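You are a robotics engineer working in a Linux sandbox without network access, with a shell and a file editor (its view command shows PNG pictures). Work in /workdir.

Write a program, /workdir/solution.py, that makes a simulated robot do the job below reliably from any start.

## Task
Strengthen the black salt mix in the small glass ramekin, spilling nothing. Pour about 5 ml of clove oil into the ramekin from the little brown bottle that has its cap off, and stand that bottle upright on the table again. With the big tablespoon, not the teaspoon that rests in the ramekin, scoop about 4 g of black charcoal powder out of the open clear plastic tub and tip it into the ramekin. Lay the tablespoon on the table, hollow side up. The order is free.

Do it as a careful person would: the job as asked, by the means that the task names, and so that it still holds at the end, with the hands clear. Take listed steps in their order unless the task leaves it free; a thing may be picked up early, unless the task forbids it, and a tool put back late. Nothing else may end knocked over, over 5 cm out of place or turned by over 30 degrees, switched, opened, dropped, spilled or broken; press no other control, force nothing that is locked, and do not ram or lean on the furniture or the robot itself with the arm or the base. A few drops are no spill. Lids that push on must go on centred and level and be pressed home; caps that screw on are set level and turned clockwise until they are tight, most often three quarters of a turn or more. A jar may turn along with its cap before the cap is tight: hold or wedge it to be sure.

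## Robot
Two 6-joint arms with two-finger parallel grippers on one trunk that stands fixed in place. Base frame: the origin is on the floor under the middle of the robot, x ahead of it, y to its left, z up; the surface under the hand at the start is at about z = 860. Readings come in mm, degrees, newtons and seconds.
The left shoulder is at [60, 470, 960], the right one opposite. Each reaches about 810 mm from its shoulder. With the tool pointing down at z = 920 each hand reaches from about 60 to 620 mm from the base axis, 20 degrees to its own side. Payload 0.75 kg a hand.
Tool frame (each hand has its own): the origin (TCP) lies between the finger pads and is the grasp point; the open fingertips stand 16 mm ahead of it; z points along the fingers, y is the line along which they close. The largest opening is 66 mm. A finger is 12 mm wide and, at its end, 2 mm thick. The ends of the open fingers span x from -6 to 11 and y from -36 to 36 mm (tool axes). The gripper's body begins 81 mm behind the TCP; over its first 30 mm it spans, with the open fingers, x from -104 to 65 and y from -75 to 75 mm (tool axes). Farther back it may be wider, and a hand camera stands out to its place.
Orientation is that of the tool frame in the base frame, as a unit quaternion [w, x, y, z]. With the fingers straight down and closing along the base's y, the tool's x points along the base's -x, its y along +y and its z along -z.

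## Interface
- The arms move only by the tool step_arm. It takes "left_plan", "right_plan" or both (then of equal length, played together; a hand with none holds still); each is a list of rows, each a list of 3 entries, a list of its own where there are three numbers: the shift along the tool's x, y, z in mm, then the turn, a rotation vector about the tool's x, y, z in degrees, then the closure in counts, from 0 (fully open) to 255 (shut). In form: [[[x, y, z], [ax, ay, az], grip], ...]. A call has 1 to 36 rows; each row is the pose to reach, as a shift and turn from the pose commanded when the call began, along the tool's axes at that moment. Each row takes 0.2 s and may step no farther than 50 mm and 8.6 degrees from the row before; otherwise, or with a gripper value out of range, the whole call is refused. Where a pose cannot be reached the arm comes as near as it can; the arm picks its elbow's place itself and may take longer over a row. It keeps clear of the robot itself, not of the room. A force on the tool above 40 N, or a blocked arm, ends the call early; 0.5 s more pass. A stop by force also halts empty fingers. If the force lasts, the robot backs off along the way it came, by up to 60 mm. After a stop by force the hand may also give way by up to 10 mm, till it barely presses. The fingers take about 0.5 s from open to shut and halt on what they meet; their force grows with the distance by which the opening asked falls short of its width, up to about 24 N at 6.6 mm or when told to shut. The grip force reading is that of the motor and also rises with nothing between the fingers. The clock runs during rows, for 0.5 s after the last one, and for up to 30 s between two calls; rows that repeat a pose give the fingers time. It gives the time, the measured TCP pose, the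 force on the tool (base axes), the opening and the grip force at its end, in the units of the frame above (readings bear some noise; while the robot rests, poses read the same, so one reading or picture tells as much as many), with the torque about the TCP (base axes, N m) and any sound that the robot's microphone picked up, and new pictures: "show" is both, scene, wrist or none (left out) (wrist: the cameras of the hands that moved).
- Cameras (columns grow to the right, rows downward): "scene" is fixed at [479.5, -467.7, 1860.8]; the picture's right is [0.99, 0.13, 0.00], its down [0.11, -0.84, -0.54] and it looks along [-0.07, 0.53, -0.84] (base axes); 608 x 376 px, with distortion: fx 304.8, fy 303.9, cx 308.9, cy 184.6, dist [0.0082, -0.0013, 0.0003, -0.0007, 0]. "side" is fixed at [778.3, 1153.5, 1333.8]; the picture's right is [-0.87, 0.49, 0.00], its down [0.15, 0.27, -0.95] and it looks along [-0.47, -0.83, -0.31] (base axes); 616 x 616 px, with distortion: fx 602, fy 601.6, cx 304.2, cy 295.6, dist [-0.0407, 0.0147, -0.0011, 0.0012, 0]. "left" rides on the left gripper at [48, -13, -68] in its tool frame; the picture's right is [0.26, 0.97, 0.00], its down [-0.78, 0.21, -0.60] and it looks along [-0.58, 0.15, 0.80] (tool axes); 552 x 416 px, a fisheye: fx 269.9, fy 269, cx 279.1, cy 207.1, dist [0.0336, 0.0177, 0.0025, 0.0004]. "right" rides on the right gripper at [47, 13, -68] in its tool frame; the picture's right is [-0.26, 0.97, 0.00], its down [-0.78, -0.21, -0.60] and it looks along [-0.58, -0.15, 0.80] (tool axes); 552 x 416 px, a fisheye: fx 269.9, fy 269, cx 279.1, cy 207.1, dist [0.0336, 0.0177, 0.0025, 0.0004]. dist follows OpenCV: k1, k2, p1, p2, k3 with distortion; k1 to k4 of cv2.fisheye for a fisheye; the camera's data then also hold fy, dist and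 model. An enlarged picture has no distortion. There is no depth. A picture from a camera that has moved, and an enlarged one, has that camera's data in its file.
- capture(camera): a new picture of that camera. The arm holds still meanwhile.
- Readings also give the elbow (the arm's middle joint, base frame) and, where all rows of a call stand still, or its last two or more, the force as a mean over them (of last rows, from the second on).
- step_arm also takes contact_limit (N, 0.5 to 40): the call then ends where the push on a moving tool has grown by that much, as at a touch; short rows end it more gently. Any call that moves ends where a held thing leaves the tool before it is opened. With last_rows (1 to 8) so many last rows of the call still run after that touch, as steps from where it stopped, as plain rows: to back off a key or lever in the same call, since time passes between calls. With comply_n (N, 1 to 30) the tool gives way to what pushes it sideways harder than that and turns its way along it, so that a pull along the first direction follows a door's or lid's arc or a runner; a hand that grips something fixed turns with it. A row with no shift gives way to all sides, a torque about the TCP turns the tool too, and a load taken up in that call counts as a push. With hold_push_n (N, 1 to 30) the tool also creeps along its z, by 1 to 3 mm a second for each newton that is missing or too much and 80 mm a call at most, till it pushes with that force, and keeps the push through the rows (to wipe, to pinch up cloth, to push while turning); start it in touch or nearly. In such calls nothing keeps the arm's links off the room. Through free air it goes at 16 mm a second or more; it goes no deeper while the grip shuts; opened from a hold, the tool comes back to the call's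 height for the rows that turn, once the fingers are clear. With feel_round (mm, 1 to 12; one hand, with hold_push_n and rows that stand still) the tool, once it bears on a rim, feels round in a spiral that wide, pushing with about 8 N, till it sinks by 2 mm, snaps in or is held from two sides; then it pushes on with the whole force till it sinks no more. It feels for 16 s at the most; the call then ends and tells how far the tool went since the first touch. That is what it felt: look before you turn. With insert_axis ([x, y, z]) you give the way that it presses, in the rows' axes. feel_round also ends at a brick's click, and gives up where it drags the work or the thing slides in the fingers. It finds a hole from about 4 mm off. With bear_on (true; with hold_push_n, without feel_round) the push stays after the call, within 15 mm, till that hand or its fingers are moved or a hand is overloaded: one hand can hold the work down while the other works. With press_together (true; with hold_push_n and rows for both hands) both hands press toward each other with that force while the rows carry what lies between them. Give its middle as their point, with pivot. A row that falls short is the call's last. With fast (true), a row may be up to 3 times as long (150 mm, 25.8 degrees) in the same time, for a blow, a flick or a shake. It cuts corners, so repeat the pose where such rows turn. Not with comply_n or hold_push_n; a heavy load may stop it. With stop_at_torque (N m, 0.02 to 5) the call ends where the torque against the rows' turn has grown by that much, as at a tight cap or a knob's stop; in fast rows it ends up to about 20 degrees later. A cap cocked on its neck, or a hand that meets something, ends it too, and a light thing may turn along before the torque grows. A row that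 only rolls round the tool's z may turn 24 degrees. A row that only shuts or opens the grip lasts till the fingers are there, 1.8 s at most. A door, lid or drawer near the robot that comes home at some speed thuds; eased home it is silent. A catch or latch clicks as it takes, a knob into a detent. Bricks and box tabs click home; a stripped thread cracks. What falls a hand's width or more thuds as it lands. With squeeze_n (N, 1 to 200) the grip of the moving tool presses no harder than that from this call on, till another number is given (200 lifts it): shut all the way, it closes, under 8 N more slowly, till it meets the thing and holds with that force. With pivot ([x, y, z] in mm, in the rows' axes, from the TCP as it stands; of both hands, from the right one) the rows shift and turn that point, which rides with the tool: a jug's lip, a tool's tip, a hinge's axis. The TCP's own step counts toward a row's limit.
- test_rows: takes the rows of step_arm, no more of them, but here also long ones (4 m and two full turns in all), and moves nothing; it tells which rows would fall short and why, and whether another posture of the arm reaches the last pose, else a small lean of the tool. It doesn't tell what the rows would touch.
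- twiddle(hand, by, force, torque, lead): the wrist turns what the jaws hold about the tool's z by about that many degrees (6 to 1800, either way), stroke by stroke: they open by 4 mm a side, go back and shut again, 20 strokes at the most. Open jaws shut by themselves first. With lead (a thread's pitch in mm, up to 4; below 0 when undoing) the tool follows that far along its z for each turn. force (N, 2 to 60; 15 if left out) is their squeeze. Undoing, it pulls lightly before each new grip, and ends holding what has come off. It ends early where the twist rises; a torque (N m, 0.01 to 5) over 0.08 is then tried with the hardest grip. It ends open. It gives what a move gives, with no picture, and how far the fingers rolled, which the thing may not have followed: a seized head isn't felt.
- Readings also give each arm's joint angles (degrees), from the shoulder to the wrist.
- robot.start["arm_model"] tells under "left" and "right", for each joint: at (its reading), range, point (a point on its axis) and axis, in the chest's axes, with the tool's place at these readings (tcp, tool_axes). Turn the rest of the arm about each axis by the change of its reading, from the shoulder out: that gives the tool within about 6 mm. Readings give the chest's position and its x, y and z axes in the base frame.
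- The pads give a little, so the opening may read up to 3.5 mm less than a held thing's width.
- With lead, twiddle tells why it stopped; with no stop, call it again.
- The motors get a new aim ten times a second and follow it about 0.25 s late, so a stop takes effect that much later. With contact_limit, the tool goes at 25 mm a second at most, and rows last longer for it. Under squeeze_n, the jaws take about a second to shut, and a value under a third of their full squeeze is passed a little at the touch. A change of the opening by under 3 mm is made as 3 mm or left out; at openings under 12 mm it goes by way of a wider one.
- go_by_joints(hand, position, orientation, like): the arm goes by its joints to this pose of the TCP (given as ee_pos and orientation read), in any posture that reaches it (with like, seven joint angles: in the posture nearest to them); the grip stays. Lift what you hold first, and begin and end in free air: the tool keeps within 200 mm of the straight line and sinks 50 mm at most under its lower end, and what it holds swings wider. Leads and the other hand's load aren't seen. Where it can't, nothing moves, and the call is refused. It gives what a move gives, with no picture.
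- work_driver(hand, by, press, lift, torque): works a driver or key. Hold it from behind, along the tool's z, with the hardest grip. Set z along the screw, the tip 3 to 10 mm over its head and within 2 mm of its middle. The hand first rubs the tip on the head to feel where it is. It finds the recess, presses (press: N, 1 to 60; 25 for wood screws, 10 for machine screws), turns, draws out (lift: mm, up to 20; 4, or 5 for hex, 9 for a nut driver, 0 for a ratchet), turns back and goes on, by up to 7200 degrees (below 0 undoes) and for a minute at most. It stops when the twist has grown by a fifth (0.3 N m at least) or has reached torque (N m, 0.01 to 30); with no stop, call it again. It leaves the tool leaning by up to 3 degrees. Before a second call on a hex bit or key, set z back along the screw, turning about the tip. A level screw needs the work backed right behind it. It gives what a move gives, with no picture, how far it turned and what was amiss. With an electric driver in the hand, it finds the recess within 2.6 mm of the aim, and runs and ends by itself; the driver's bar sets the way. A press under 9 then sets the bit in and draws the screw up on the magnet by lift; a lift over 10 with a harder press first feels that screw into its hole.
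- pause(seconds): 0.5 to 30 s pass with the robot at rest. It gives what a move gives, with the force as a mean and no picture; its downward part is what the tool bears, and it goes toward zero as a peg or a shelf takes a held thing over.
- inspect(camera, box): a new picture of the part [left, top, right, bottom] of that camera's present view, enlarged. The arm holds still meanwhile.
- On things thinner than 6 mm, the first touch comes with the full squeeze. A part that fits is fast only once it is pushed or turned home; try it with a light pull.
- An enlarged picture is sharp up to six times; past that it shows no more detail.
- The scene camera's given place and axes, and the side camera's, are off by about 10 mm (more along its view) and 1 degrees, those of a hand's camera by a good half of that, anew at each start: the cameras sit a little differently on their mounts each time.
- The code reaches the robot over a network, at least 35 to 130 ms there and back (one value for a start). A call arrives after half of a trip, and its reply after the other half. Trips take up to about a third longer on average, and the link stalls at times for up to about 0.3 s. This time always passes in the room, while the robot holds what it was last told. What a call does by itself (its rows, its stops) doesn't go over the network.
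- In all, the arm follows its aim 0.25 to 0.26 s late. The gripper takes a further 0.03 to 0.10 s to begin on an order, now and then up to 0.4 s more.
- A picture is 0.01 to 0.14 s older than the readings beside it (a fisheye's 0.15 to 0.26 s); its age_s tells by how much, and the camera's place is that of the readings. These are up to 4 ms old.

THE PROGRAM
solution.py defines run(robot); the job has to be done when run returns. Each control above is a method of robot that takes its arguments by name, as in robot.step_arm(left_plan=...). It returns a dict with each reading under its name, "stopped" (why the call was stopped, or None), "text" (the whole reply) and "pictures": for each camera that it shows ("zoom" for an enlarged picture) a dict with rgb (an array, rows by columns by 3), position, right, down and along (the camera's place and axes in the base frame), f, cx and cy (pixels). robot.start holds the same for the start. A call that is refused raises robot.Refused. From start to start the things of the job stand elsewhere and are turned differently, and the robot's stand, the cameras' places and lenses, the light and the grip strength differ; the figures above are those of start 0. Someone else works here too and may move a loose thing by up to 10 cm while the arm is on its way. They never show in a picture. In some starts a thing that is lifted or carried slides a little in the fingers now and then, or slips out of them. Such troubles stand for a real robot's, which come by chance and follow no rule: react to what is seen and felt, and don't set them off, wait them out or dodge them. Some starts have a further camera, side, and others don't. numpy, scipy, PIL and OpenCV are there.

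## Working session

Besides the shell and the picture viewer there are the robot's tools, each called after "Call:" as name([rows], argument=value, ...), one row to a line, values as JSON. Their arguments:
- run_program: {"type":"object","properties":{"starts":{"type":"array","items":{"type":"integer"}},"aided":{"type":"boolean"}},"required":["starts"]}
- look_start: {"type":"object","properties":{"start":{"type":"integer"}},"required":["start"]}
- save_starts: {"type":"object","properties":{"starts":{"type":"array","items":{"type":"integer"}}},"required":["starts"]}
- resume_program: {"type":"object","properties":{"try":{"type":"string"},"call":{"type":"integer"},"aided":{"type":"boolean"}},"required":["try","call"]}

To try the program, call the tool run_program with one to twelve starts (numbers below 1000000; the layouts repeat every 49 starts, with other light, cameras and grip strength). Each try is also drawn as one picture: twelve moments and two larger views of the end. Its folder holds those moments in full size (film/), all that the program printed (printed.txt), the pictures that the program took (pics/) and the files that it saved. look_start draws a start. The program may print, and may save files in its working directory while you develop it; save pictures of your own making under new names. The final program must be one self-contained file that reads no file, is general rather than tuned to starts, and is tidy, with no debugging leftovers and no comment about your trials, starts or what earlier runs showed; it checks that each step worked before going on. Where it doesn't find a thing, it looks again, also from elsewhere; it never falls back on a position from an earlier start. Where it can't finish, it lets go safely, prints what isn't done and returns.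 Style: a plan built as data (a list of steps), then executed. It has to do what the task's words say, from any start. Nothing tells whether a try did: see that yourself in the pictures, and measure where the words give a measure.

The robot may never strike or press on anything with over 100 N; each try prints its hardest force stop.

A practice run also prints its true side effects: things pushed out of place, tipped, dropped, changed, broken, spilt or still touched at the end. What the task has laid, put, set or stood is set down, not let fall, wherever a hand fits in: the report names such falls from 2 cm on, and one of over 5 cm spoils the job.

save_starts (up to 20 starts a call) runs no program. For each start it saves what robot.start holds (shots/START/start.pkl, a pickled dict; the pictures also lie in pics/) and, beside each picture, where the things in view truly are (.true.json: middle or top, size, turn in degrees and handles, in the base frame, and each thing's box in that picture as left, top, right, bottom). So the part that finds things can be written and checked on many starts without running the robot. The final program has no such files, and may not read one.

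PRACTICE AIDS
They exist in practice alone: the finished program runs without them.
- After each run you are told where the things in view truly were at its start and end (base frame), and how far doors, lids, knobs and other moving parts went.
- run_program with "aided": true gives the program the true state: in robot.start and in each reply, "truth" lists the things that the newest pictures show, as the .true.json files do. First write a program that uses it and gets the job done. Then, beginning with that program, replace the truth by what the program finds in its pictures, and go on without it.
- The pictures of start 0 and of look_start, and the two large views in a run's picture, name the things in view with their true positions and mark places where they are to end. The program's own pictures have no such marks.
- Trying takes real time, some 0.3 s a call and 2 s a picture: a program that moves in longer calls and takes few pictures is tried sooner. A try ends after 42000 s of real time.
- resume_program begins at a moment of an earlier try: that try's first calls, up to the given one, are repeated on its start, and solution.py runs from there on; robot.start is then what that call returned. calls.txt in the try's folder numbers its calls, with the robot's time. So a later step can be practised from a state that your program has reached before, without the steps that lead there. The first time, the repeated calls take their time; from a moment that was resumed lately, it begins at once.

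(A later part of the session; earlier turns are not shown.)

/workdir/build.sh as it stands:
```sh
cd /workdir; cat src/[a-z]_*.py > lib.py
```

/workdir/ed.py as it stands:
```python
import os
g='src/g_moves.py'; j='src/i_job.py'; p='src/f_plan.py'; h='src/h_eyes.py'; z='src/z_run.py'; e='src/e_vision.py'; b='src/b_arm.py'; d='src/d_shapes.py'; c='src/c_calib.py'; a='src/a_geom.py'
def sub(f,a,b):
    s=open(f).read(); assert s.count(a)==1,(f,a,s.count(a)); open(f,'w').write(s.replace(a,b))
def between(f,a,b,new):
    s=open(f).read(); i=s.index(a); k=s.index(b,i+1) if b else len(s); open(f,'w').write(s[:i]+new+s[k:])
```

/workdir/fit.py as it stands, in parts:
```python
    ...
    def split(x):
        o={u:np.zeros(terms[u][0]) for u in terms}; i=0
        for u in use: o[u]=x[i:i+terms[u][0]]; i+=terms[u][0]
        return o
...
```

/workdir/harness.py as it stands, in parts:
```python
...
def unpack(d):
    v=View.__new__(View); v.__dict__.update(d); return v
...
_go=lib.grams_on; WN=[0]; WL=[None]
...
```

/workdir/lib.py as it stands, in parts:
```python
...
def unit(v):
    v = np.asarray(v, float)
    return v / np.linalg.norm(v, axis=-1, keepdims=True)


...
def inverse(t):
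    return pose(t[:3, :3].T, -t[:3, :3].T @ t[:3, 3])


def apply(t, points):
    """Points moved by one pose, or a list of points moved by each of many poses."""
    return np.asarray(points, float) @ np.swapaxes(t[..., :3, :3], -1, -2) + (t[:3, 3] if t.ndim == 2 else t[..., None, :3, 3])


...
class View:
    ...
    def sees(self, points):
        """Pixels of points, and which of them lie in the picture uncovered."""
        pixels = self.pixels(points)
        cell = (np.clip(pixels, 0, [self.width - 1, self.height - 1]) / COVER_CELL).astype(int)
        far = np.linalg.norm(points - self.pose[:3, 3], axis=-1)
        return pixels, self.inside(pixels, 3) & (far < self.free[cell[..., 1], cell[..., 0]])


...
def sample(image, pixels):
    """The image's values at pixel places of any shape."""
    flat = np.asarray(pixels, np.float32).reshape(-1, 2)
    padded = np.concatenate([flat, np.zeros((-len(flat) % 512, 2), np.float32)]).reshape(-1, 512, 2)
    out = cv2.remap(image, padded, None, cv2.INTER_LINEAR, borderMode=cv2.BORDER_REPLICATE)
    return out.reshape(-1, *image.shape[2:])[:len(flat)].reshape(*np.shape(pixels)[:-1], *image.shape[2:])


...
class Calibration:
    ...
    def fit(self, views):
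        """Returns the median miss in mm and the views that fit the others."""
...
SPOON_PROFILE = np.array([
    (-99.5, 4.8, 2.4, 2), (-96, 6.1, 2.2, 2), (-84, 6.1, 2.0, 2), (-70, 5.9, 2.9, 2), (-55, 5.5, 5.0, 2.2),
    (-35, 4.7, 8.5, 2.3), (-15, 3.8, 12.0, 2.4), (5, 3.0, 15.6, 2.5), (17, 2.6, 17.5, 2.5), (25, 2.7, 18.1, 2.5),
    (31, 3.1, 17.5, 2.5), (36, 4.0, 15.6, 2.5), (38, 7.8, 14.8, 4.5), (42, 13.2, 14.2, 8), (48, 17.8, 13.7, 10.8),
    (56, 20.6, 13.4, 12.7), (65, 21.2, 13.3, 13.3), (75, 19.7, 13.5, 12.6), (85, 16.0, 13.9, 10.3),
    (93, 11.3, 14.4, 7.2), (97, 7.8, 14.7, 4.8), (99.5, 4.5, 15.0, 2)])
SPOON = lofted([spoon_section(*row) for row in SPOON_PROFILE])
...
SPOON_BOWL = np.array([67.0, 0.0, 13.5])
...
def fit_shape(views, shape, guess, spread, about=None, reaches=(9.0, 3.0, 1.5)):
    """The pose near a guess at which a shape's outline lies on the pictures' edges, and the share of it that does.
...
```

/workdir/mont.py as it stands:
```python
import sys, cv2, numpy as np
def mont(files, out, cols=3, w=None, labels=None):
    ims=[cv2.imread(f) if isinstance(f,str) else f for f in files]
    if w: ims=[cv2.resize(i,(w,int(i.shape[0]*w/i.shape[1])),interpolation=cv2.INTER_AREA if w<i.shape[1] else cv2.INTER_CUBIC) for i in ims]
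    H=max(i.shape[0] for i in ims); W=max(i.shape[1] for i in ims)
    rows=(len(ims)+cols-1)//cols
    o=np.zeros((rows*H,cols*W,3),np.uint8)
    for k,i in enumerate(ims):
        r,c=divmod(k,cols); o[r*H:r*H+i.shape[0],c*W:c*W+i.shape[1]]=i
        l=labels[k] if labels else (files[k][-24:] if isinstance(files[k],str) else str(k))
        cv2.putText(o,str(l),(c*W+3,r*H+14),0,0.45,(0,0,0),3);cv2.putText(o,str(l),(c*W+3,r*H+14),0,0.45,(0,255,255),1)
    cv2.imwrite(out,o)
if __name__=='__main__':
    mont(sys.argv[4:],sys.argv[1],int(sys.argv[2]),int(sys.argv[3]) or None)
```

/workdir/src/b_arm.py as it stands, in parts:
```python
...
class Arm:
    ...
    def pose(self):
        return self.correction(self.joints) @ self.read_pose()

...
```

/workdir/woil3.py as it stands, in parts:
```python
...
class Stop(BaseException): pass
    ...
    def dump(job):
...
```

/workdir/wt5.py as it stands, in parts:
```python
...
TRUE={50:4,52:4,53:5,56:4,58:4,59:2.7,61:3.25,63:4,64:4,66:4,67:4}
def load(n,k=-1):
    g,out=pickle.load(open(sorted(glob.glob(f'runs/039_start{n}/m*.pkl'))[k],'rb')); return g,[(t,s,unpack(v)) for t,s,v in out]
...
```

```bash
cd /workdir; export OMP_NUM_THREADS=1; sed -n '/^SHAPES/,/^def grams_on/p' src/e_vision.py; sed -n '/^def fit_shape/,/^SHAPES/p' src/e_vision.py | head -60; cat wt5.py wt8.py
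```

```text
SHAPES = {"teaspoon": TEASPOON, "tub": TUB_RING, "ramekin": RAMEKIN, "bottle": BOTTLE, "spoon": SPOON}
AREA_OF_4_GRAMS, TRACE = 712.0, 0.5


def agreement(views, name, place):
    """How well the views show a thing there, each being allowed to be off by a millimetre or two."""
    shares = [fit_shape([view], SHAPES[name], place, [0, 0, 0.3, 1.2, 1.2, 1.2], reaches=(3.0,))[1] for view in views]
    return float(np.mean([share for share in shares if share] or 0.0))


def on_table(place):
    return place[2, 3] < TABLE + 10


def fit_near(views, name, guess, spread, about=None):
    for _ in range(3):
        place, _ = fit_shape(views, SHAPES[name], guess, spread, about, (9.0, 3.0))
        if gap(place, guess)[0] < 3:
            break
        guess = place
    return place, agreement(views, name, place)


def fit_thing(views, name, guess):
    """The place of a thing near a guess and how sure that is; a spoon that stands in the tub is partly hidden."""
    if name != "spoon":
        return fit_near(views, name, guess, [0, 0, 0, 4, 4, 0])
    if not on_table(guess):
        place, support = fit_near(views, name, guess, [6, 3, 3, 4, 3, 3])
        return place, support / 0.75
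    flat, spread = placed(*apply(guess, 10 * UP)[:2], heading_of(guess[:3, 0])), [0, 0, 2.4, 4, 4, 0]
    place, support = fit_near(views, name, guess, spread, flat)
    others = [fit_near(views, name, flat @ lie, spread, flat) for lie in SPOON_LIES if support < 0.52 and gap(flat @ lie, guess)[1] > 5]
    return max([fit for fit in others if fit[1] > support + 0.05], key=lambda fit: fit[1], default=(place, support))


def grams_on(looks):
def fit_shape(views, shape, guess, spread, about=None, reaches=(9.0, 3.0, 1.5)):
    """The pose near a guess at which a shape's outline lies on the pictures' edges, and the share of it that does.

    spread gives the likely turn and shift from the guess, in the axes of the frame `about`.
    """
    about = guess if about is None else about
    spread = np.asarray(spread, float)
    random = np.random.default_rng(0)
    best, width, steps, support = np.zeros(6), spread.copy(), 41, 0.0
    for reach in reaches:
        frame = about @ nudge(best)
        parts = [edge_profiles(view, shape, frame @ inverse(about) @ guess, frame, reach, steps) for view in views]
        parts = [part for part in parts if part is not None]
        if not parts:
            return guess, 0.0
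        response, slopes, weight = (np.concatenate(group) for group in zip(*parts))
        response = np.pad(response.astype(np.float32), ((0, 0), (1, 1)))
        rows = np.arange(len(response), dtype=np.float32)
        mean, scatter = np.zeros(6), np.diag(width)
        for count, smooth in ((1500, 1.5), (500, 1.0), (400, 0.7), (300, 0.3), (300, 0.3), (300, 0.3)):
            trials = np.vstack([mean, mean + random.standard_normal((count, len(scatter))) @ scatter])
            columns = (trials @ slopes.T + steps // 2 + 1).astype(np.float32)
            values = cv2.remap(ndimage.gaussian_filter1d(response, smooth, axis=1), columns,
                               np.tile(rows, (len(trials), 1)), cv2.INTER_LINEAR) @ weight / weight.sum()
            order = np.argsort(0.002 * (((best + trials) / (spread + 1e-9)) ** 2).sum(1) - values)[:25]
            mean, support = trials[order[0]], values[order[0]]
            scatter = (trials[order] - mean) / 5
        best = best + mean
        width = np.minimum(spread, 0.25 * reach / np.sqrt(np.mean((slopes * 2 * reach / steps) ** 2, 0) + 1e-9) / 2)
    return about @ nudge(best) @ inverse(about) @ guess, float(support)


PLAN_CELL = 3.0
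PLAN_GRID = table_grid(130, 900, 720, PLAN_CELL)
ROOM_GRID = table_grid(130, 1250, 1100, 10.0)


def traits(view):
    """For each pixel, how far it is unlike wood, dark, a thin white line, and glaring."""
    rgb = view.rgb.astype(np.float32)
    bright = np.percentile(rgb[..., 0], 85)
    warmth = rgb[..., 0] - rgb[..., 2]
    usual = np.median(warmth[rgb[..., 0] > 0.75 * bright])
    size = int(np.clip(view.focal[0] * 9 / (view.pose[2, 3] - TABLE), 5, 31)) | 1
    line = cv2.morphologyEx(rgb[..., 2], cv2.MORPH_TOPHAT, np.ones((size, size)))
    return np.clip(np.dstack([(0.8 - warmth / max(usual, 60)) / 0.35, (0.6 - rgb[..., 0] / bright) / 0.2,
                              (line - 15) / 35, (rgb[..., 0] / bright - 0.72) / 0.12]), 0, 1).astype(np.float32)


class Plan:
    """What several views agree on in level slices over the table."""

    def __init__(self, views, corners=None):
        self.views = [(view, traits(view)) for view in views]
        self.on_top = corners is None or inset(PLAN_GRID, corners) > 12
        self.slices = {}

    def at(self, height):
        if height not in self.slices:
            total, count = 0.0, 0.15
import glob,harness,sys
from harness import *
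from mont import mont
TRUE={50:4,52:4,53:5,56:4,58:4,59:2.7,61:3.25,63:4,64:4,66:4,67:4}
def load(n,k=-1):
    g,out=pickle.load(open(sorted(glob.glob(f'runs/039_start{n}/m*.pkl'))[k],'rb')); return g,[(t,s,unpack(v)) for t,s,v in out]
if __name__=='__main__':
    ims=[];lab=[]
    for n in map(int,sys.argv[1:]):
        g,V=load(n)
        for t,s,v in V:
            c=apply(s,[80,0,14]); d=unit(apply(inverse(s), v.pose[:3, 3]) - SPOON_BOWL)
            A=v.pose[:3,:3]; a,b=np.meshgrid(np.arange(-36,36,.3),np.arange(-36,36,.3)); P=c+a[...,None]*A[:,0]+b[...,None]*A[:,1]
            im=v.rgb[...,::-1].copy()
            rim=np.array([(x,sg*w,z) for sg in(1,-1) for x,w,z,_ in SPOON_PROFILE[11:][::sg]]); px,_=v.sees(apply(s,rim)); cv2.polylines(im,[px.astype(np.int32)],True,(0,255,0),1)
            px,_=v.sees(P); ims.append(cv2.remap(im,px[...,0].astype('f4'),px[...,1].astype('f4'),1)); lab.append(f'{n}{t}{v.side[0]} {d.round(1)}')
    mont(ims,'v/a.jpg',6,None,lab)
from wt5 import *
import inspect
src=inspect.getsource(harness._go)
for dz in (0,1,2,3):
    ns=dict(lib.__dict__); exec(src.replace("np.arange(-20, 21), SPOON_BOWL[2]","np.arange(-20, 21), SPOON_BOWL[2]+%d"%dz),ns); R=[]
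    for n in TRUE:
        g,V=load(n); D={t+v.side[0]:(s,v) for t,s,v in V}
        R.append((TRUE[n],ns['grams_on']([D[k] for k in('stds','stdl','r+s','r+l')])))
    R=np.array(R); k=R[:,0].sum()/R[:,1].sum(); print(dz,round(k,3),(k*R[:,1]).round(1),np.sqrt(np.mean((k*R[:,1]-R[:,0])**2)).round(2))
print(R[:,0])
```

```bash
cd /workdir; export OMP_NUM_THREADS=1; cat > wt9.py <<'E'
import glob,harness,sys
from harness import *
from mont import mont
def loadw(f):
    S,V,g=pickle.load(open(f,'rb')); return list(zip(S,map(unpack,V))),g
rim=np.array([(x,sg*w,z) for sg in(1,-1) for x,w,z,_ in SPOON_PROFILE[8:][::sg]])
def reg(s,v):
    c=apply(s,SPOON_BOWL); return fit_shape([v],SPOON,s,[0,0,1,2.5,2.5,0],pose(v.pose[:3,:3],c),(6,2.5))
def pic(s,v,extra=()):
    c=apply(s,[70,0,14]); A=v.pose[:3,:3]; ax=unit(np.cross(np.cross(A[:,2],s[:3,0]),A[:,2])); ay=np.cross(A[:,2],ax); ay*=-np.sign(ay@s[:3,2])
    a,b=np.meshgrid(np.arange(-48,40,.3),np.arange(-27,27,.3)); P=c+a[...,None]*ax+b[...,None]*ay
    im=v.rgb[...,::-1].copy()
    for t,col in ((s,(0,0,255)),*extra): cv2.polylines(im,[v.sees(apply(t,rim))[0].round().astype(np.int32)],True,col,1)
    px,_=v.sees(P); return cv2.remap(im,px[...,0].astype('f4'),px[...,1].astype('f4'),1)
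if __name__=='__main__':
    ims=[];lab=[]
    for f in sys.argv[1:]:
        L,g=loadw('runs/044_start%s/w%s.pkl'%tuple(f.split('/')))
        for s,v in L:
            t,sup=reg(s,v); d=unit(apply(inverse(s), v.pose[:3, 3]) - SPOON_BOWL)
            ims.append(pic(s,v,[(t,(0,255,0))])); lab.append(f'{f} {g:.1f} {d.round(1)} {sup:.2f}')
    mont(ims,'v/a.jpg',4,None,lab)
E
python wt9.py 70/02 109/09 109/11 109/13 57/02 123/02
```

```text
(no output)
```

View /workdir/v/a.jpg

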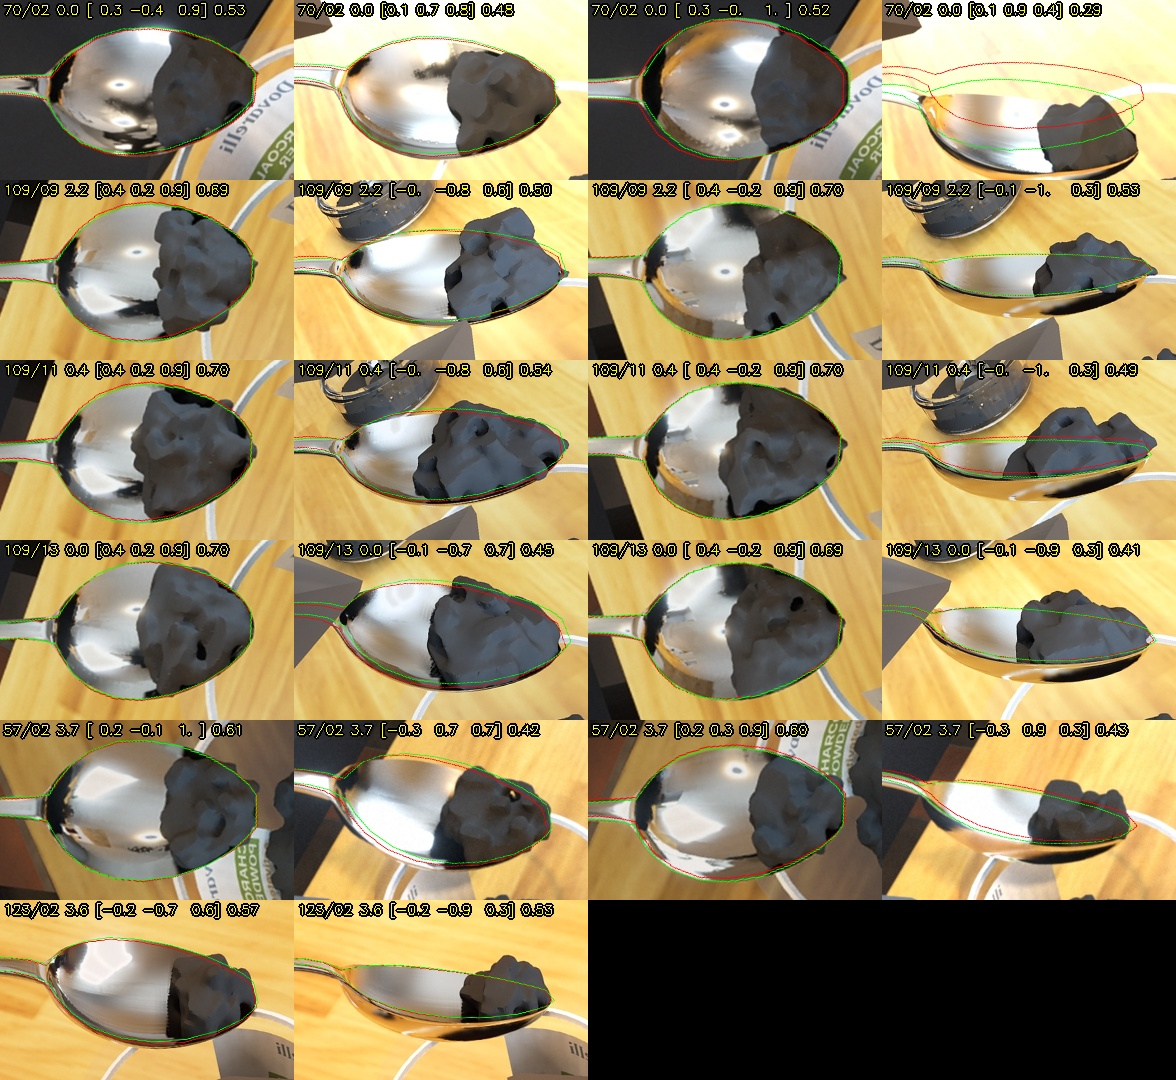

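```bash
cd /workdir; export OMP_NUM_THREADS=1; cat > wt10.py <<'E'
from wt9 import *
def mask(s,v):
    rgb=cv2.GaussianBlur(v.rgb,(0,0),1.0); red=rgb[...,0].astype('f4'); top=np.percentile(red,90)
    grid=np.dstack(np.meshgrid(np.arange(55,45,-1), np.arange(-8, 9), SPOON_BOWL[2])); heel=np.median(sample(red,v.sees(apply(s,grid))[0]))
    limit=max(.46*top,heel-80)
    m=np.where((red>1.25*limit)|(red-rgb[...,2]>0.45*limit),2,red<0.68*limit).astype(np.int32)
    return (cv2.watershed(rgb,m)==1).astype('u1')
def show(s,v,m):
    import copy; w=copy.copy(v); w.rgb=v.rgb.copy(); w.rgb[cv2.morphologyEx(m,cv2.MORPH_GRADIENT,np.ones((2,2)))>0]=(0,255,0); return cv2.resize(pic(s,w)[:,50:],None,fx=.8,fy=.8,interpolation=cv2.INTER_AREA)
if __name__=='__main__':
    ims=[];lab=[]
    for d in sorted(glob.glob(sys.argv[1])):
        W=[(f,*loadw(f)) for f in sorted(glob.glob(d+'/w*.pkl'))]; W=[w for w in W if not np.allclose(w[1][0][0],w[1][-1][0])]
        if not W: continue
        f,L,g=W[-1]
        for s,v in (L+L)[:2]+L[-1:]:
            ims.append(show(s,v,mask(s,v))); lab.append(f'{d[14:]} {g:.1f}')
    mont(ims,'v/a.jpg',6,None,lab)
E
python wt10.py 'runs/044*'
```

```text
(no output)
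```

View /workdir/v/a.jpg

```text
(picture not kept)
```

```bash
cd /workdir; export OMP_NUM_THREADS=1; cat > wt11.py <<'E'
from wt10 import *
from wt5 import TRUE
U,Vv,Z=np.meshgrid(np.arange(103,45,-1.),np.arange(-23,24.),np.arange(1,42.),indexing='ij'); G=np.stack([U,Vv,Z],-1)
w,top,dep=[np.interp(U,SPOON_PROFILE[:,0],SPOON_PROFILE[:,k]) for k in(1,2,3)]
floor=top-(dep-1.5)*np.clip(1-(Vv/w)**2,0,1)**.7
ROOM=(np.abs(Vv)<w+2)&(Z>floor); P=G[ROOM]
def carve(s,v):
    t,sup=reg(s,v); px,seen=v.sees(apply(t,P)); return (sample(mask(t,v).astype('f4'),px[None] if len(P)<32000 else px.reshape(1,-1,2)[:,:1]) if 0 else mask(t,v)[np.clip(px[:,1].round().astype(int),0,v.height-1),np.clip(px[:,0].round().astype(int),0,v.width-1)]>0)|~seen,sup,unit(apply(inverse(s), v.pose[:3, 3]) - SPOON_BOWL)
if __name__=='__main__':
    R=[]
    for n in TRUE:
        F=sorted(glob.glob(f'runs/039_start{n}/m*.pkl'))
        for f in F:
            g,out=pickle.load(open(f,'rb')); R.append((n,TRUE[n] if f==F[-1] else None,{t+v['side'][0]:carve(s,unpack(v)) for t,s,v in out if v['side']!='right'}))
    pickle.dump(R,open('h39.pkl','wb'))
E
python wt11.py; cat > wt12.py <<'E'
from wt11 import *
R=pickle.load(open('h39.pkl','rb'))
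def hull(D,keys,sym=0):
    H=np.zeros_like(ROOM); H[ROOM]=np.all([D[k][0] for k in keys if k in D],0)
    if sym: H&=H[:,::-1]
    return H.sum()/1000
S={'all':None,'2':('stds','stdl'),'4':('stds','stdl','r+s','r+l'),'6':('stds','stdl','r+s','r+l','r-s','r-l'),'w2':('stdl','r+l'),'w3':('stdl','r+l','r-l')}
T=[]
for n,t,D in R:
    row=[hull(D,k or D) for k in S.values()]+[hull(D,S[k],1) for k in('4','w2','w3')]; T.append([t or np.nan]+row); print(n,t,np.round(row,1),len(D))
T=np.array(T); ok=~np.isnan(T[:,0])
for i,k in enumerate([*S,'4s','w2s','w3s']):
    x=T[:,i+1]; c=T[ok,0].sum()/x[ok].sum(); print(k,'g/ml %.3f rms %.2f'%(c,np.sqrt(np.mean((c*x[ok]-T[ok,0])**2))),'vs all %.3f'%np.std(np.log(x/T[:,1])))
E
python wt12.py
```

```text
50 None [ 6.6 23.2 14.8 11.8 39.4 29.6 10.4 27.8 19.8] 9
50 4 [ 9.2 25.4 17.4 13.9 40.  32.3 12.6 28.8 23.4] 9
52 None [ 7.3 13.2  9.1  7.9 10.8 10.   6.4  6.6  6.4] 8
52 4 [ 8.1 15.  10.2  8.9 12.6 12.3  8.2  8.5  8.5] 8
53 None [ 8.3 21.2 16.4 12.3 23.7 17.9  7.8 11.5  7.8] 8
53 None [ 6.4 20.3 14.5  9.9 25.9 17.6  6.9 14.   6.6] 8
53 5 [ 9.4 24.4 19.1 14.9 26.9 22.  11.2 14.2 11.3] 8
56 None [ 7.3 12.   9.8  9.4 19.7 18.9  7.6 11.3 11. ] 7
56 None [ 6.5 10.1  7.8  7.2 12.3 12.   6.1  7.7  7.5] 7
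56 None [ 7.6 12.4  9.1  8.4 12.  11.6  6.3  7.3  7.1] 7
56 4 [10.  17.7 12.7 11.4 17.6 16.8  9.8 11.9 11.2] 7
58 None [ 7.2 20.8 16.7 12.1 28.1 19.9  6.6 14.9  7.6] 8
58 None [ 6.7 21.  17.  10.8 25.8 18.   6.  12.6  6.1] 8
58 4 [ 9.5 22.6 17.7 13.9 26.9 20.5  9.2 13.7  9.6] 8
59 None [ 9.2 16.6 12.2 11.2 15.2 14.7 10.3 10.9 10.5] 8
59 2.7 [ 5.3 12.5  7.1  6.3  9.4  8.7  6.   6.4  6.2] 8
61 None [ 8.7 18.4 12.4 10.3 15.1 14.2  8.5  9.1  8.9] 8
61 3.25 [ 6.2 12.6  8.3  7.  11.  10.   6.3  7.1  6.8] 8
63 None [ 7.1 16.1 11.   8.5 13.6 13.1  8.8  9.7  9.1] 8
63 4 [ 6.4 13.8  9.8  7.6 12.8 12.2  7.4  8.1  7.8] 9
64 None [ 7.1 14.3  9.7  8.4 11.9 11.6  7.2  7.8  7.7] 9
64 None [14.6 28.2 18.9 16.3 20.8 20.6 13.7 14.4 14.4] 8
64 4 [ 0.6 15.3 10.1  3.  11.6  9.7  7.2  7.3  5.5] 9
66 None [ 7.7 13.4  9.9  8.3 11.4 11.1  7.1  7.5  7.4] 7
66 4 [ 9.3 17.6 12.3 10.7 14.6 14.4  9.5 10.2 10. ] 7
67 None [ 6.6 22.5 16.3 11.7 43.2 31.2  8.5 32.9 19.5] 8
67 4 [ 9.9 32.3 23.9 18.4 45.5 36.5 14.4 35.5 27.1] 8
all g/ml 0.512 rms 1.29 vs all 0.000
2 g/ml 0.205 rms 1.06 vs all 0.510
4 g/ml 0.289 rms 1.20 vs all 0.503
6 g/ml 0.370 rms 1.40 vs all 0.302
w2 g/ml 0.188 rms 2.07 vs all 0.594
w3 g/ml 0.220 rms 1.79 vs all 0.514
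4s g/ml 0.422 rms 0.88 vs all 0.476
w2s g/ml 0.283 rms 2.49 vs all 0.600
w3s g/ml 0.338 rms 2.20 vs all 0.512
```

```bash
cd /workdir; export OMP_NUM_THREADS=1; cat > wt13.py <<'E'
from wt10 import *
from wt5 import load,TRUE
ims=[];lab=[]
for n in TRUE:
    g,V=load(n); D={t+v.side[0]:(s,v) for t,s,v in V}
    for k in ('stdl','r+l')+(('r-l',) if n in(63,64) else ()):
        s,v=D[k]; d=unit(apply(inverse(s), v.pose[:3, 3]) - SPOON_BOWL); ims.append(show(s,v,mask(s,v))); lab.append(f'{n} {TRUE[n]} {d.round(1)}'.replace('0.','.'))
mont(ims,'v/a.jpg',6,None,lab)
E
python wt13.py
```

```text
(no output)
```

View /workdir/v/a.jpg

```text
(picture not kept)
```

```bash
cd /workdir; export OMP_NUM_THREADS=1; cat > wt12.py <<'E'
from wt11 import *
R=pickle.load(open('h39.pkl','rb'))
def hull(D,keys,sym=0,slope=None,lip=0):
    H=np.zeros_like(ROOM); H[ROOM]=np.all([D[k][0] for k in keys if k in D and D[k][1]>.3],0)
    foot=H[:,:,15]
    if sym==1: H=H&H[:,::-1]
    if slope is not None: H=H&(Z<=14+lip+slope*ndimage.distance_transform_edt(np.pad(foot,1))[1:-1,1:-1,None])
    return H.sum()/1000
K=('stds','stdl','r+s','r+l'); A=np.array([hull(D,D) for n,t,D in R]); t=np.array([r[1] or np.nan for r in R]); ok=~np.isnan(t); dk=np.array([r[0] in(50,67) for r in R]); good=A>3
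print(A[ok].round(1),t[ok])
for sym in(0,1):
  for slope,lip in((None,0),(1,4),(1,2),(1,0),(.75,3),(.75,1),(.5,4),(.5,2),(.3,3),(0,3),(0,6),(0,10)):
    x=np.array([hull(D,K,sym,slope,lip) for n,_,D in R]); c=t[ok].sum()/x[ok].sum(); r=np.log(x/A)
    print(sym,slope,lip,'c %.3f rms %.2f'%(c,np.sqrt(np.mean((c*x[ok]-t[ok])**2))),'sd light %.3f dark bias %.2f'%(np.std(r[good&~dk]),r[dk].mean()-r[good&~dk].mean()),(c*x[ok]).round(1))
E
python wt12.py
```

```text
[ 9.2  8.1  9.4 10.   9.5  5.3  6.2  6.4  8.6  9.3  9.9] [4.   4.   5.   4.   4.   2.7  3.25 4.   4.   4.   4.  ]
0 None 0 c 0.289 rms 1.20 sd light 0.232 dark bias 0.40 [5.  3.  5.5 3.7 5.1 2.1 2.4 2.8 2.9 3.5 6.9]
0 1 4 c 0.367 rms 0.45 sd light 0.079 dark bias 0.06 [4.2 3.6 4.6 4.5 4.2 2.6 2.9 3.6 3.4 4.4 4.9]
0 1 2 c 0.393 rms 0.42 sd light 0.083 dark bias 0.01 [4.  3.7 4.6 4.6 4.2 2.7 2.9 3.7 3.4 4.5 4.7]
0 1 0 c 0.449 rms 0.42 sd light 0.087 dark bias -0.03 [3.8 3.7 4.5 4.7 4.2 2.8 3.  3.8 3.4 4.5 4.6]
0 0.75 3 c 0.399 rms 0.42 sd light 0.084 dark bias -0.00 [3.9 3.6 4.5 4.6 4.2 2.8 3.  3.7 3.4 4.5 4.7]
0 0.75 1 c 0.458 rms 0.43 sd light 0.089 dark bias -0.03 [3.8 3.7 4.4 4.7 4.2 2.8 3.  3.8 3.5 4.4 4.6]
0 0.5 4 c 0.403 rms 0.42 sd light 0.085 dark bias 0.00 [4.  3.6 4.4 4.6 4.3 2.8 3.  3.7 3.5 4.4 4.7]
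0 0.5 2 c 0.462 rms 0.43 sd light 0.090 dark bias -0.02 [3.8 3.6 4.4 4.7 4.2 2.9 3.  3.8 3.5 4.4 4.6]
0 0.3 3 c 0.465 rms 0.43 sd light 0.090 dark bias -0.01 [3.9 3.6 4.4 4.7 4.2 2.9 3.  3.8 3.5 4.3 4.6]
0 0 3 c 0.506 rms 0.43 sd light 0.093 dark bias 0.01 [3.9 3.6 4.3 4.7 4.3 3.  3.  3.8 3.5 4.3 4.6]
0 0 6 c 0.411 rms 0.43 sd light 0.088 dark bias 0.04 [4.  3.6 4.4 4.6 4.3 2.8 3.  3.7 3.5 4.3 4.7]
0 0 10 c 0.354 rms 0.51 sd light 0.089 dark bias 0.12 [4.4 3.5 4.6 4.4 4.4 2.5 2.9 3.5 3.4 4.2 5.1]
1 None 0 c 0.422 rms 0.88 sd light 0.104 dark bias 0.35 [5.3 3.5 4.7 4.2 3.9 2.5 2.7 3.1 3.  4.  6.1]
1 1 4 c 0.462 rms 0.50 sd light 0.124 dark bias 0.12 [4.4 3.8 4.7 4.5 3.8 2.7 2.9 3.4 3.3 4.4 5. ]
1 1 2 c 0.479 rms 0.44 sd light 0.121 dark bias 0.05 [4.1 3.8 4.7 4.7 3.9 2.8 2.9 3.5 3.3 4.4 4.8]
1 1 0 c 0.533 rms 0.44 sd light 0.114 dark bias -0.01 [3.9 3.8 4.6 4.8 4.1 2.9 2.9 3.6 3.4 4.4 4.6]
1 0.75 3 c 0.485 rms 0.43 sd light 0.119 dark bias 0.03 [4.  3.8 4.6 4.7 4.  2.8 3.  3.6 3.3 4.4 4.7]
1 0.75 1 c 0.545 rms 0.45 sd light 0.113 dark bias -0.01 [3.9 3.8 4.5 4.9 4.1 2.9 3.  3.6 3.4 4.3 4.5]
1 0.5 4 c 0.492 rms 0.43 sd light 0.118 dark bias 0.03 [4.  3.8 4.5 4.8 4.  2.8 3.  3.6 3.4 4.3 4.6]
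1 0.5 2 c 0.554 rms 0.46 sd light 0.112 dark bias -0.00 [3.9 3.8 4.4 5.  4.1 2.9 3.1 3.6 3.4 4.3 4.5]
1 0.3 3 c 0.563 rms 0.46 sd light 0.112 dark bias 0.01 [3.9 3.8 4.4 5.  4.1 3.  3.1 3.6 3.4 4.2 4.5]
1 0 3 c 0.623 rms 0.47 sd light 0.111 dark bias 0.03 [3.9 3.8 4.3 5.  4.1 3.  3.1 3.5 3.5 4.1 4.5]
1 0 6 c 0.510 rms 0.44 sd light 0.117 dark bias 0.06 [4.1 3.8 4.4 4.8 4.  2.9 3.1 3.5 3.4 4.2 4.6]
1 0 10 c 0.461 rms 0.53 sd light 0.123 dark bias 0.16 [4.5 3.8 4.5 4.5 3.8 2.7 2.9 3.4 3.3 4.3 5.1]
```

```bash
cd /workdir; export OMP_NUM_THREADS=1; cp -r src src_044; cat > e10.py <<'E'
from ed import *
sub(e,'AREA_OF_4_GRAMS, TRACE = 712.0, 0.5','''BOWL_GRID = np.stack(np.meshgrid(np.arange(45.0, 104), np.arange(-24, 25), np.arange(1, 34), indexing="ij"), -1)
GRAMS_PER_ML, TRACE = 0.39, 0.5''')
between(e,'def grams_on(looks):',None,'''def dark_parts(view, spoon):
    """The pixels that may show powder: the very dark ones, and the greyer ones that no edge parts from them; None in too dim a picture."""
    rgb = cv2.GaussianBlur(view.rgb, (0, 0), 1.0)
    red = rgb[..., 0].astype(np.float32)
    # Before a dark background the camera brightens the powder too; the bare steel at the bowl's heel then sets the limit.
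    heel = np.median(sample(red, view.sees(apply(spoon, BOWL_GRID[1:11, 16:33, 13]))[0]))
    limit = max(0.46 * np.percentile(red, 90), heel - 80)
    seeds = np.where((red > 1.25 * limit) | (red - rgb[..., 2] > 0.45 * limit), 2, red < 0.68 * limit)
    return (cv2.watershed(rgb, seeds.astype(np.int32)) == 1).astype(np.float32) if limit > 75 else None


def grams_on(looks):
    """The weight of the powder in a spoon, from the space in it that is dark in all (spoon, view) pairs; None if they cannot tell."""
    along, across, height = np.moveaxis(BOWL_GRID, -1, 0)
    half_width, top, depth = (np.interp(along, SPOON_PROFILE[:, 0], column) for column in SPOON_PROFILE.T[1:])
    heap = (np.abs(across) < half_width + 2) & (height > top - (depth - 1.5) * np.clip(1 - (across / half_width) ** 2, 0, 1) ** 0.7)
    shown = np.zeros_like(heap)
    for spoon, view in looks:
        about = pose(view.pose[:3, :3], apply(spoon, SPOON_BOWL))
        spoon, support = max((fit_shape([view], SPOON, spoon, [0, 0, 1, far, far, 0], about, (2.5 * far, 2.5)) for far in (2.5, 6)),
                             key=lambda fit: fit[1])
        ahead, _, above = unit(apply(inverse(spoon), view.pose[:3, 3]) - SPOON_BOWL)
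        dark = dark_parts(view, spoon)
        if support > 0.3 and above > 0.15 and dark is not None:
            pixels, seen = view.sees(apply(spoon, BOWL_GRID).reshape(len(heap), -1, 3))
            heap &= ((sample(dark, pixels) > 0.5) | ~seen).reshape(heap.shape)
            # From the handle's side the heap's mirror image makes it look larger.
            shown |= seen.reshape(heap.shape) & (ahead > -0.3)
    patches, _ = ndimage.label(ndimage.binary_opening(heap[..., 15]))
    foot = np.isin(patches, patches[along[..., 0] > 84]) & (patches > 0)
    heap &= height <= 16.5 + ndimage.distance_transform_edt(foot)[..., None]
    grams = GRAMS_PER_ML * heap[ndimage.binary_dilation(foot, iterations=3)].sum() / 1000
    return grams if grams < TRACE or shown[19:54, 4:-4, 13].mean() > 0.85 else None
''')
E
python e10.py; sh build.sh; cat > wt14.py <<'E'
from wt9 import *
from wt5 import load,TRUE
import time
if sys.argv[1]=='t':
  for n in TRUE:
    g,V=load(n); D={t+v.side[0]:(s,v) for t,s,v in V}; t=time.time(); print(n,TRUE[n],round(harness._go([D[k] for k in('stds','stdl','r+s','r+l')]),2),round(time.time()-t,1),end='; ')
  print()
for d in sys.argv[2:]:
    o=[]
    for f in sorted(glob.glob(d+'/w*.pkl')):
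        L,g=loadw(f); h=harness._go(L); o.append('%s>%s%s'%(g and round(g,1),h and round(h,1),'' if np.allclose(L[0][0],L[-1][0]) else '*'))
    print(d[5:],' '.join(o))
E
python wt14.py t runs/044*
```

```text
50 4 3.92 0.3; 52 4 3.61 0.3; 53 5 4.49 0.3; 56 4 4.43 0.3; 58 4 4.09 0.2; 59 2.7 2.65 0.3; 61 3.25 2.92 0.3; 63 4 3.59 0.3; 64 4 3.41 0.2; 66 4 4.45 0.3; 67 4 4.5 0.2; 
044_start100 6.5>5.4 5.6>4.6* 0.0>0.0 2.8>3.2 2.7>2.7* 5.2>4.8 4.1>3.8* 0.0>0.0
044_start103 2.7>2.1 2.4>1.7* 6.0>5.6 3.8>3.5* 0.0>0.0
044_start109 2.4>3.0 2.0>1.9* 4.3>4.9 3.2>3.9* 5.6>5.8 4.8>4.8* 0.0>0.0 2.5>4.9 2.2>3.7* 6.1>6.6 0.4>5.2* 5.4>6.2 0.0>5.4* 5.8>5.8 5.3>5.1* 0.0>0.0 5.6>6.2 4.4>5.2* 0.0>0.0
044_start111 3.5>3.6 3.0>3.0* 5.9>5.5 5.3>4.6* 0.0>0.1 4.6>4.4 3.9>3.3* 0.0>0.0
044_start114 3.8>4.2 3.1>3.2* 5.7>5.4 5.4>5.2* 0.0>0.0 4.0>4.2 3.4>3.2* 3.5>3.4 2.7>2.7* 3.6>3.8 3.4>3.0* 5.1>5.6 5.0>4.7* 0.0>0.0 4.0>4.2 3.7>3.3* 0.0>0.0
044_start123 3.9>4.5 3.6>3.5* 0.0>0.0
044_start126 3.7>3.3 3.3>2.1* 6.1>4.3 4.3>3.2* 0.0>0.0
044_start132 3.4>3.8 3.3>3.1* 5.3>5.6 5.2>4.2* 0.0>0.0 3.9>4.2 3.7>3.6* 0.0>0.0
044_start57 3.8>3.8 3.7>3.4* 0.0>0.0
044_start62 2.4>2.4 2.1>1.8* 3.3>3.8 3.3>3.3* 5.3>5.4 4.8>4.2* 0.0>0.0 2.2>2.7 2.1>2.2* 3.7>4.3 3.6>3.5* 0.0>0.5
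044_start70 4.4>4.5 0.0>2.2* 6.0>6.5 5.8>4.2* 0.0>0.0 5.5>5.1 4.6>4.1* 0.0>0.0 5.3>5.5 4.8>4.1* 0.0>0.0 5.7>6.2 5.5>4.9* 0.0>0.0 5.6>6.3 5.3>5.4* 0.0>0.0 4.4>4.9 3.9>4.2* 4.3>5.0 4.0>4.3* 4.3>5.1 3.6>3.7* 4.5>4.4 4.1>3.7*
044_start77 3.1>3.6 3.0>2.9* 5.1>5.3 5.0>4.6* 0.0>0.0 6.6>6.0 5.6>5.2* 0.0>0.0 1.8>2.2 5.3>5.6 4.4>4.1* 0.0>0.0
```

```bash
cd /workdir; export OMP_NUM_THREADS=1; d=runs/044_start70; grep "fit.* spoon .* at \[2[4-9]" $d/out.txt | tail -42 | awk '{print $2,$6,$7,$9,$10}' | tr '\n' ';'; n=$(grep "fit.* spoon s[rl].* at \[2[4-9]" $d/out.txt | tail -3 | head -1| awk '{print $2}'); python mont.py v/a.jpg 2 550 $d/f484* $d/f$n* $(ls $d/film/* | tail -1) $(ls runs/044_start62/w*.jpg | tail -1)
```

```text
182 srl 0.45 [245.6 7.4;183 srl 0.45 [246.5 7.7;226 srl 0.43 [282.5 23.1;227 srl 0.41 [283. 23.;266 srl 0.41 [280.4 21.4;267 srl 0.40 [281.5 21.6;269 srl 0.43 [259.2 5.3;279 srl 0.19 [244.6 -2.3;282 srl 0.42 [254.6 0.3;300 s 0.53 [249.5 7.1;301 srl 0.41 [270.6 20.4;302 srl 0.40 [272.7 19.4;328 sr 0.20 [256.6 -96.2;329 sr 0.24 [249.3 -98.1;330 sr 0.19 [259.9 -98.5;346 sl 0.21 [256.2 -96.4;347 sl 0.21 [255.5 -92.7;348 sl 0.21 [259.1 -98.6;361 sr 0.22 [264.2 -92.6;362 sr 0.23 [261.6 -90.;363 sr 0.21 [259.6 -98.3;379 sr 0.21 [260.1 -94.4;380 sr 0.25 [248.5 -98.5;381 sr 0.22 [266.5 -95.5;397 s 0.23 [260.8 -93.9;398 s 0.22 [252.6 -98.5;399 s 0.22 [261.1 -97.7;418 sr 0.19 [256.4 -96.4;419 sr 0.24 [249.3 -98.2;420 sr 0.20 [261.2 -97.8;433 sl 0.21 [256.7 -96.;434 sl 0.21 [255.7 -92.6;435 sl 0.21 [259. -98.7;448 sr 0.23 [264. -92.8;449 sr 0.22 [260.7 -90.4;450 sr 0.22 [261.2 -97.6;466 sr 0.21 [259.9 -94.4;467 sr 0.25 [248.6 -98.5;468 sr 0.22 [266.5 -95.4;484 s 0.25 [264. -92.8;485 s 0.25 [262.7 -89.6;486 s 0.23 [261.2 -97.7;
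```

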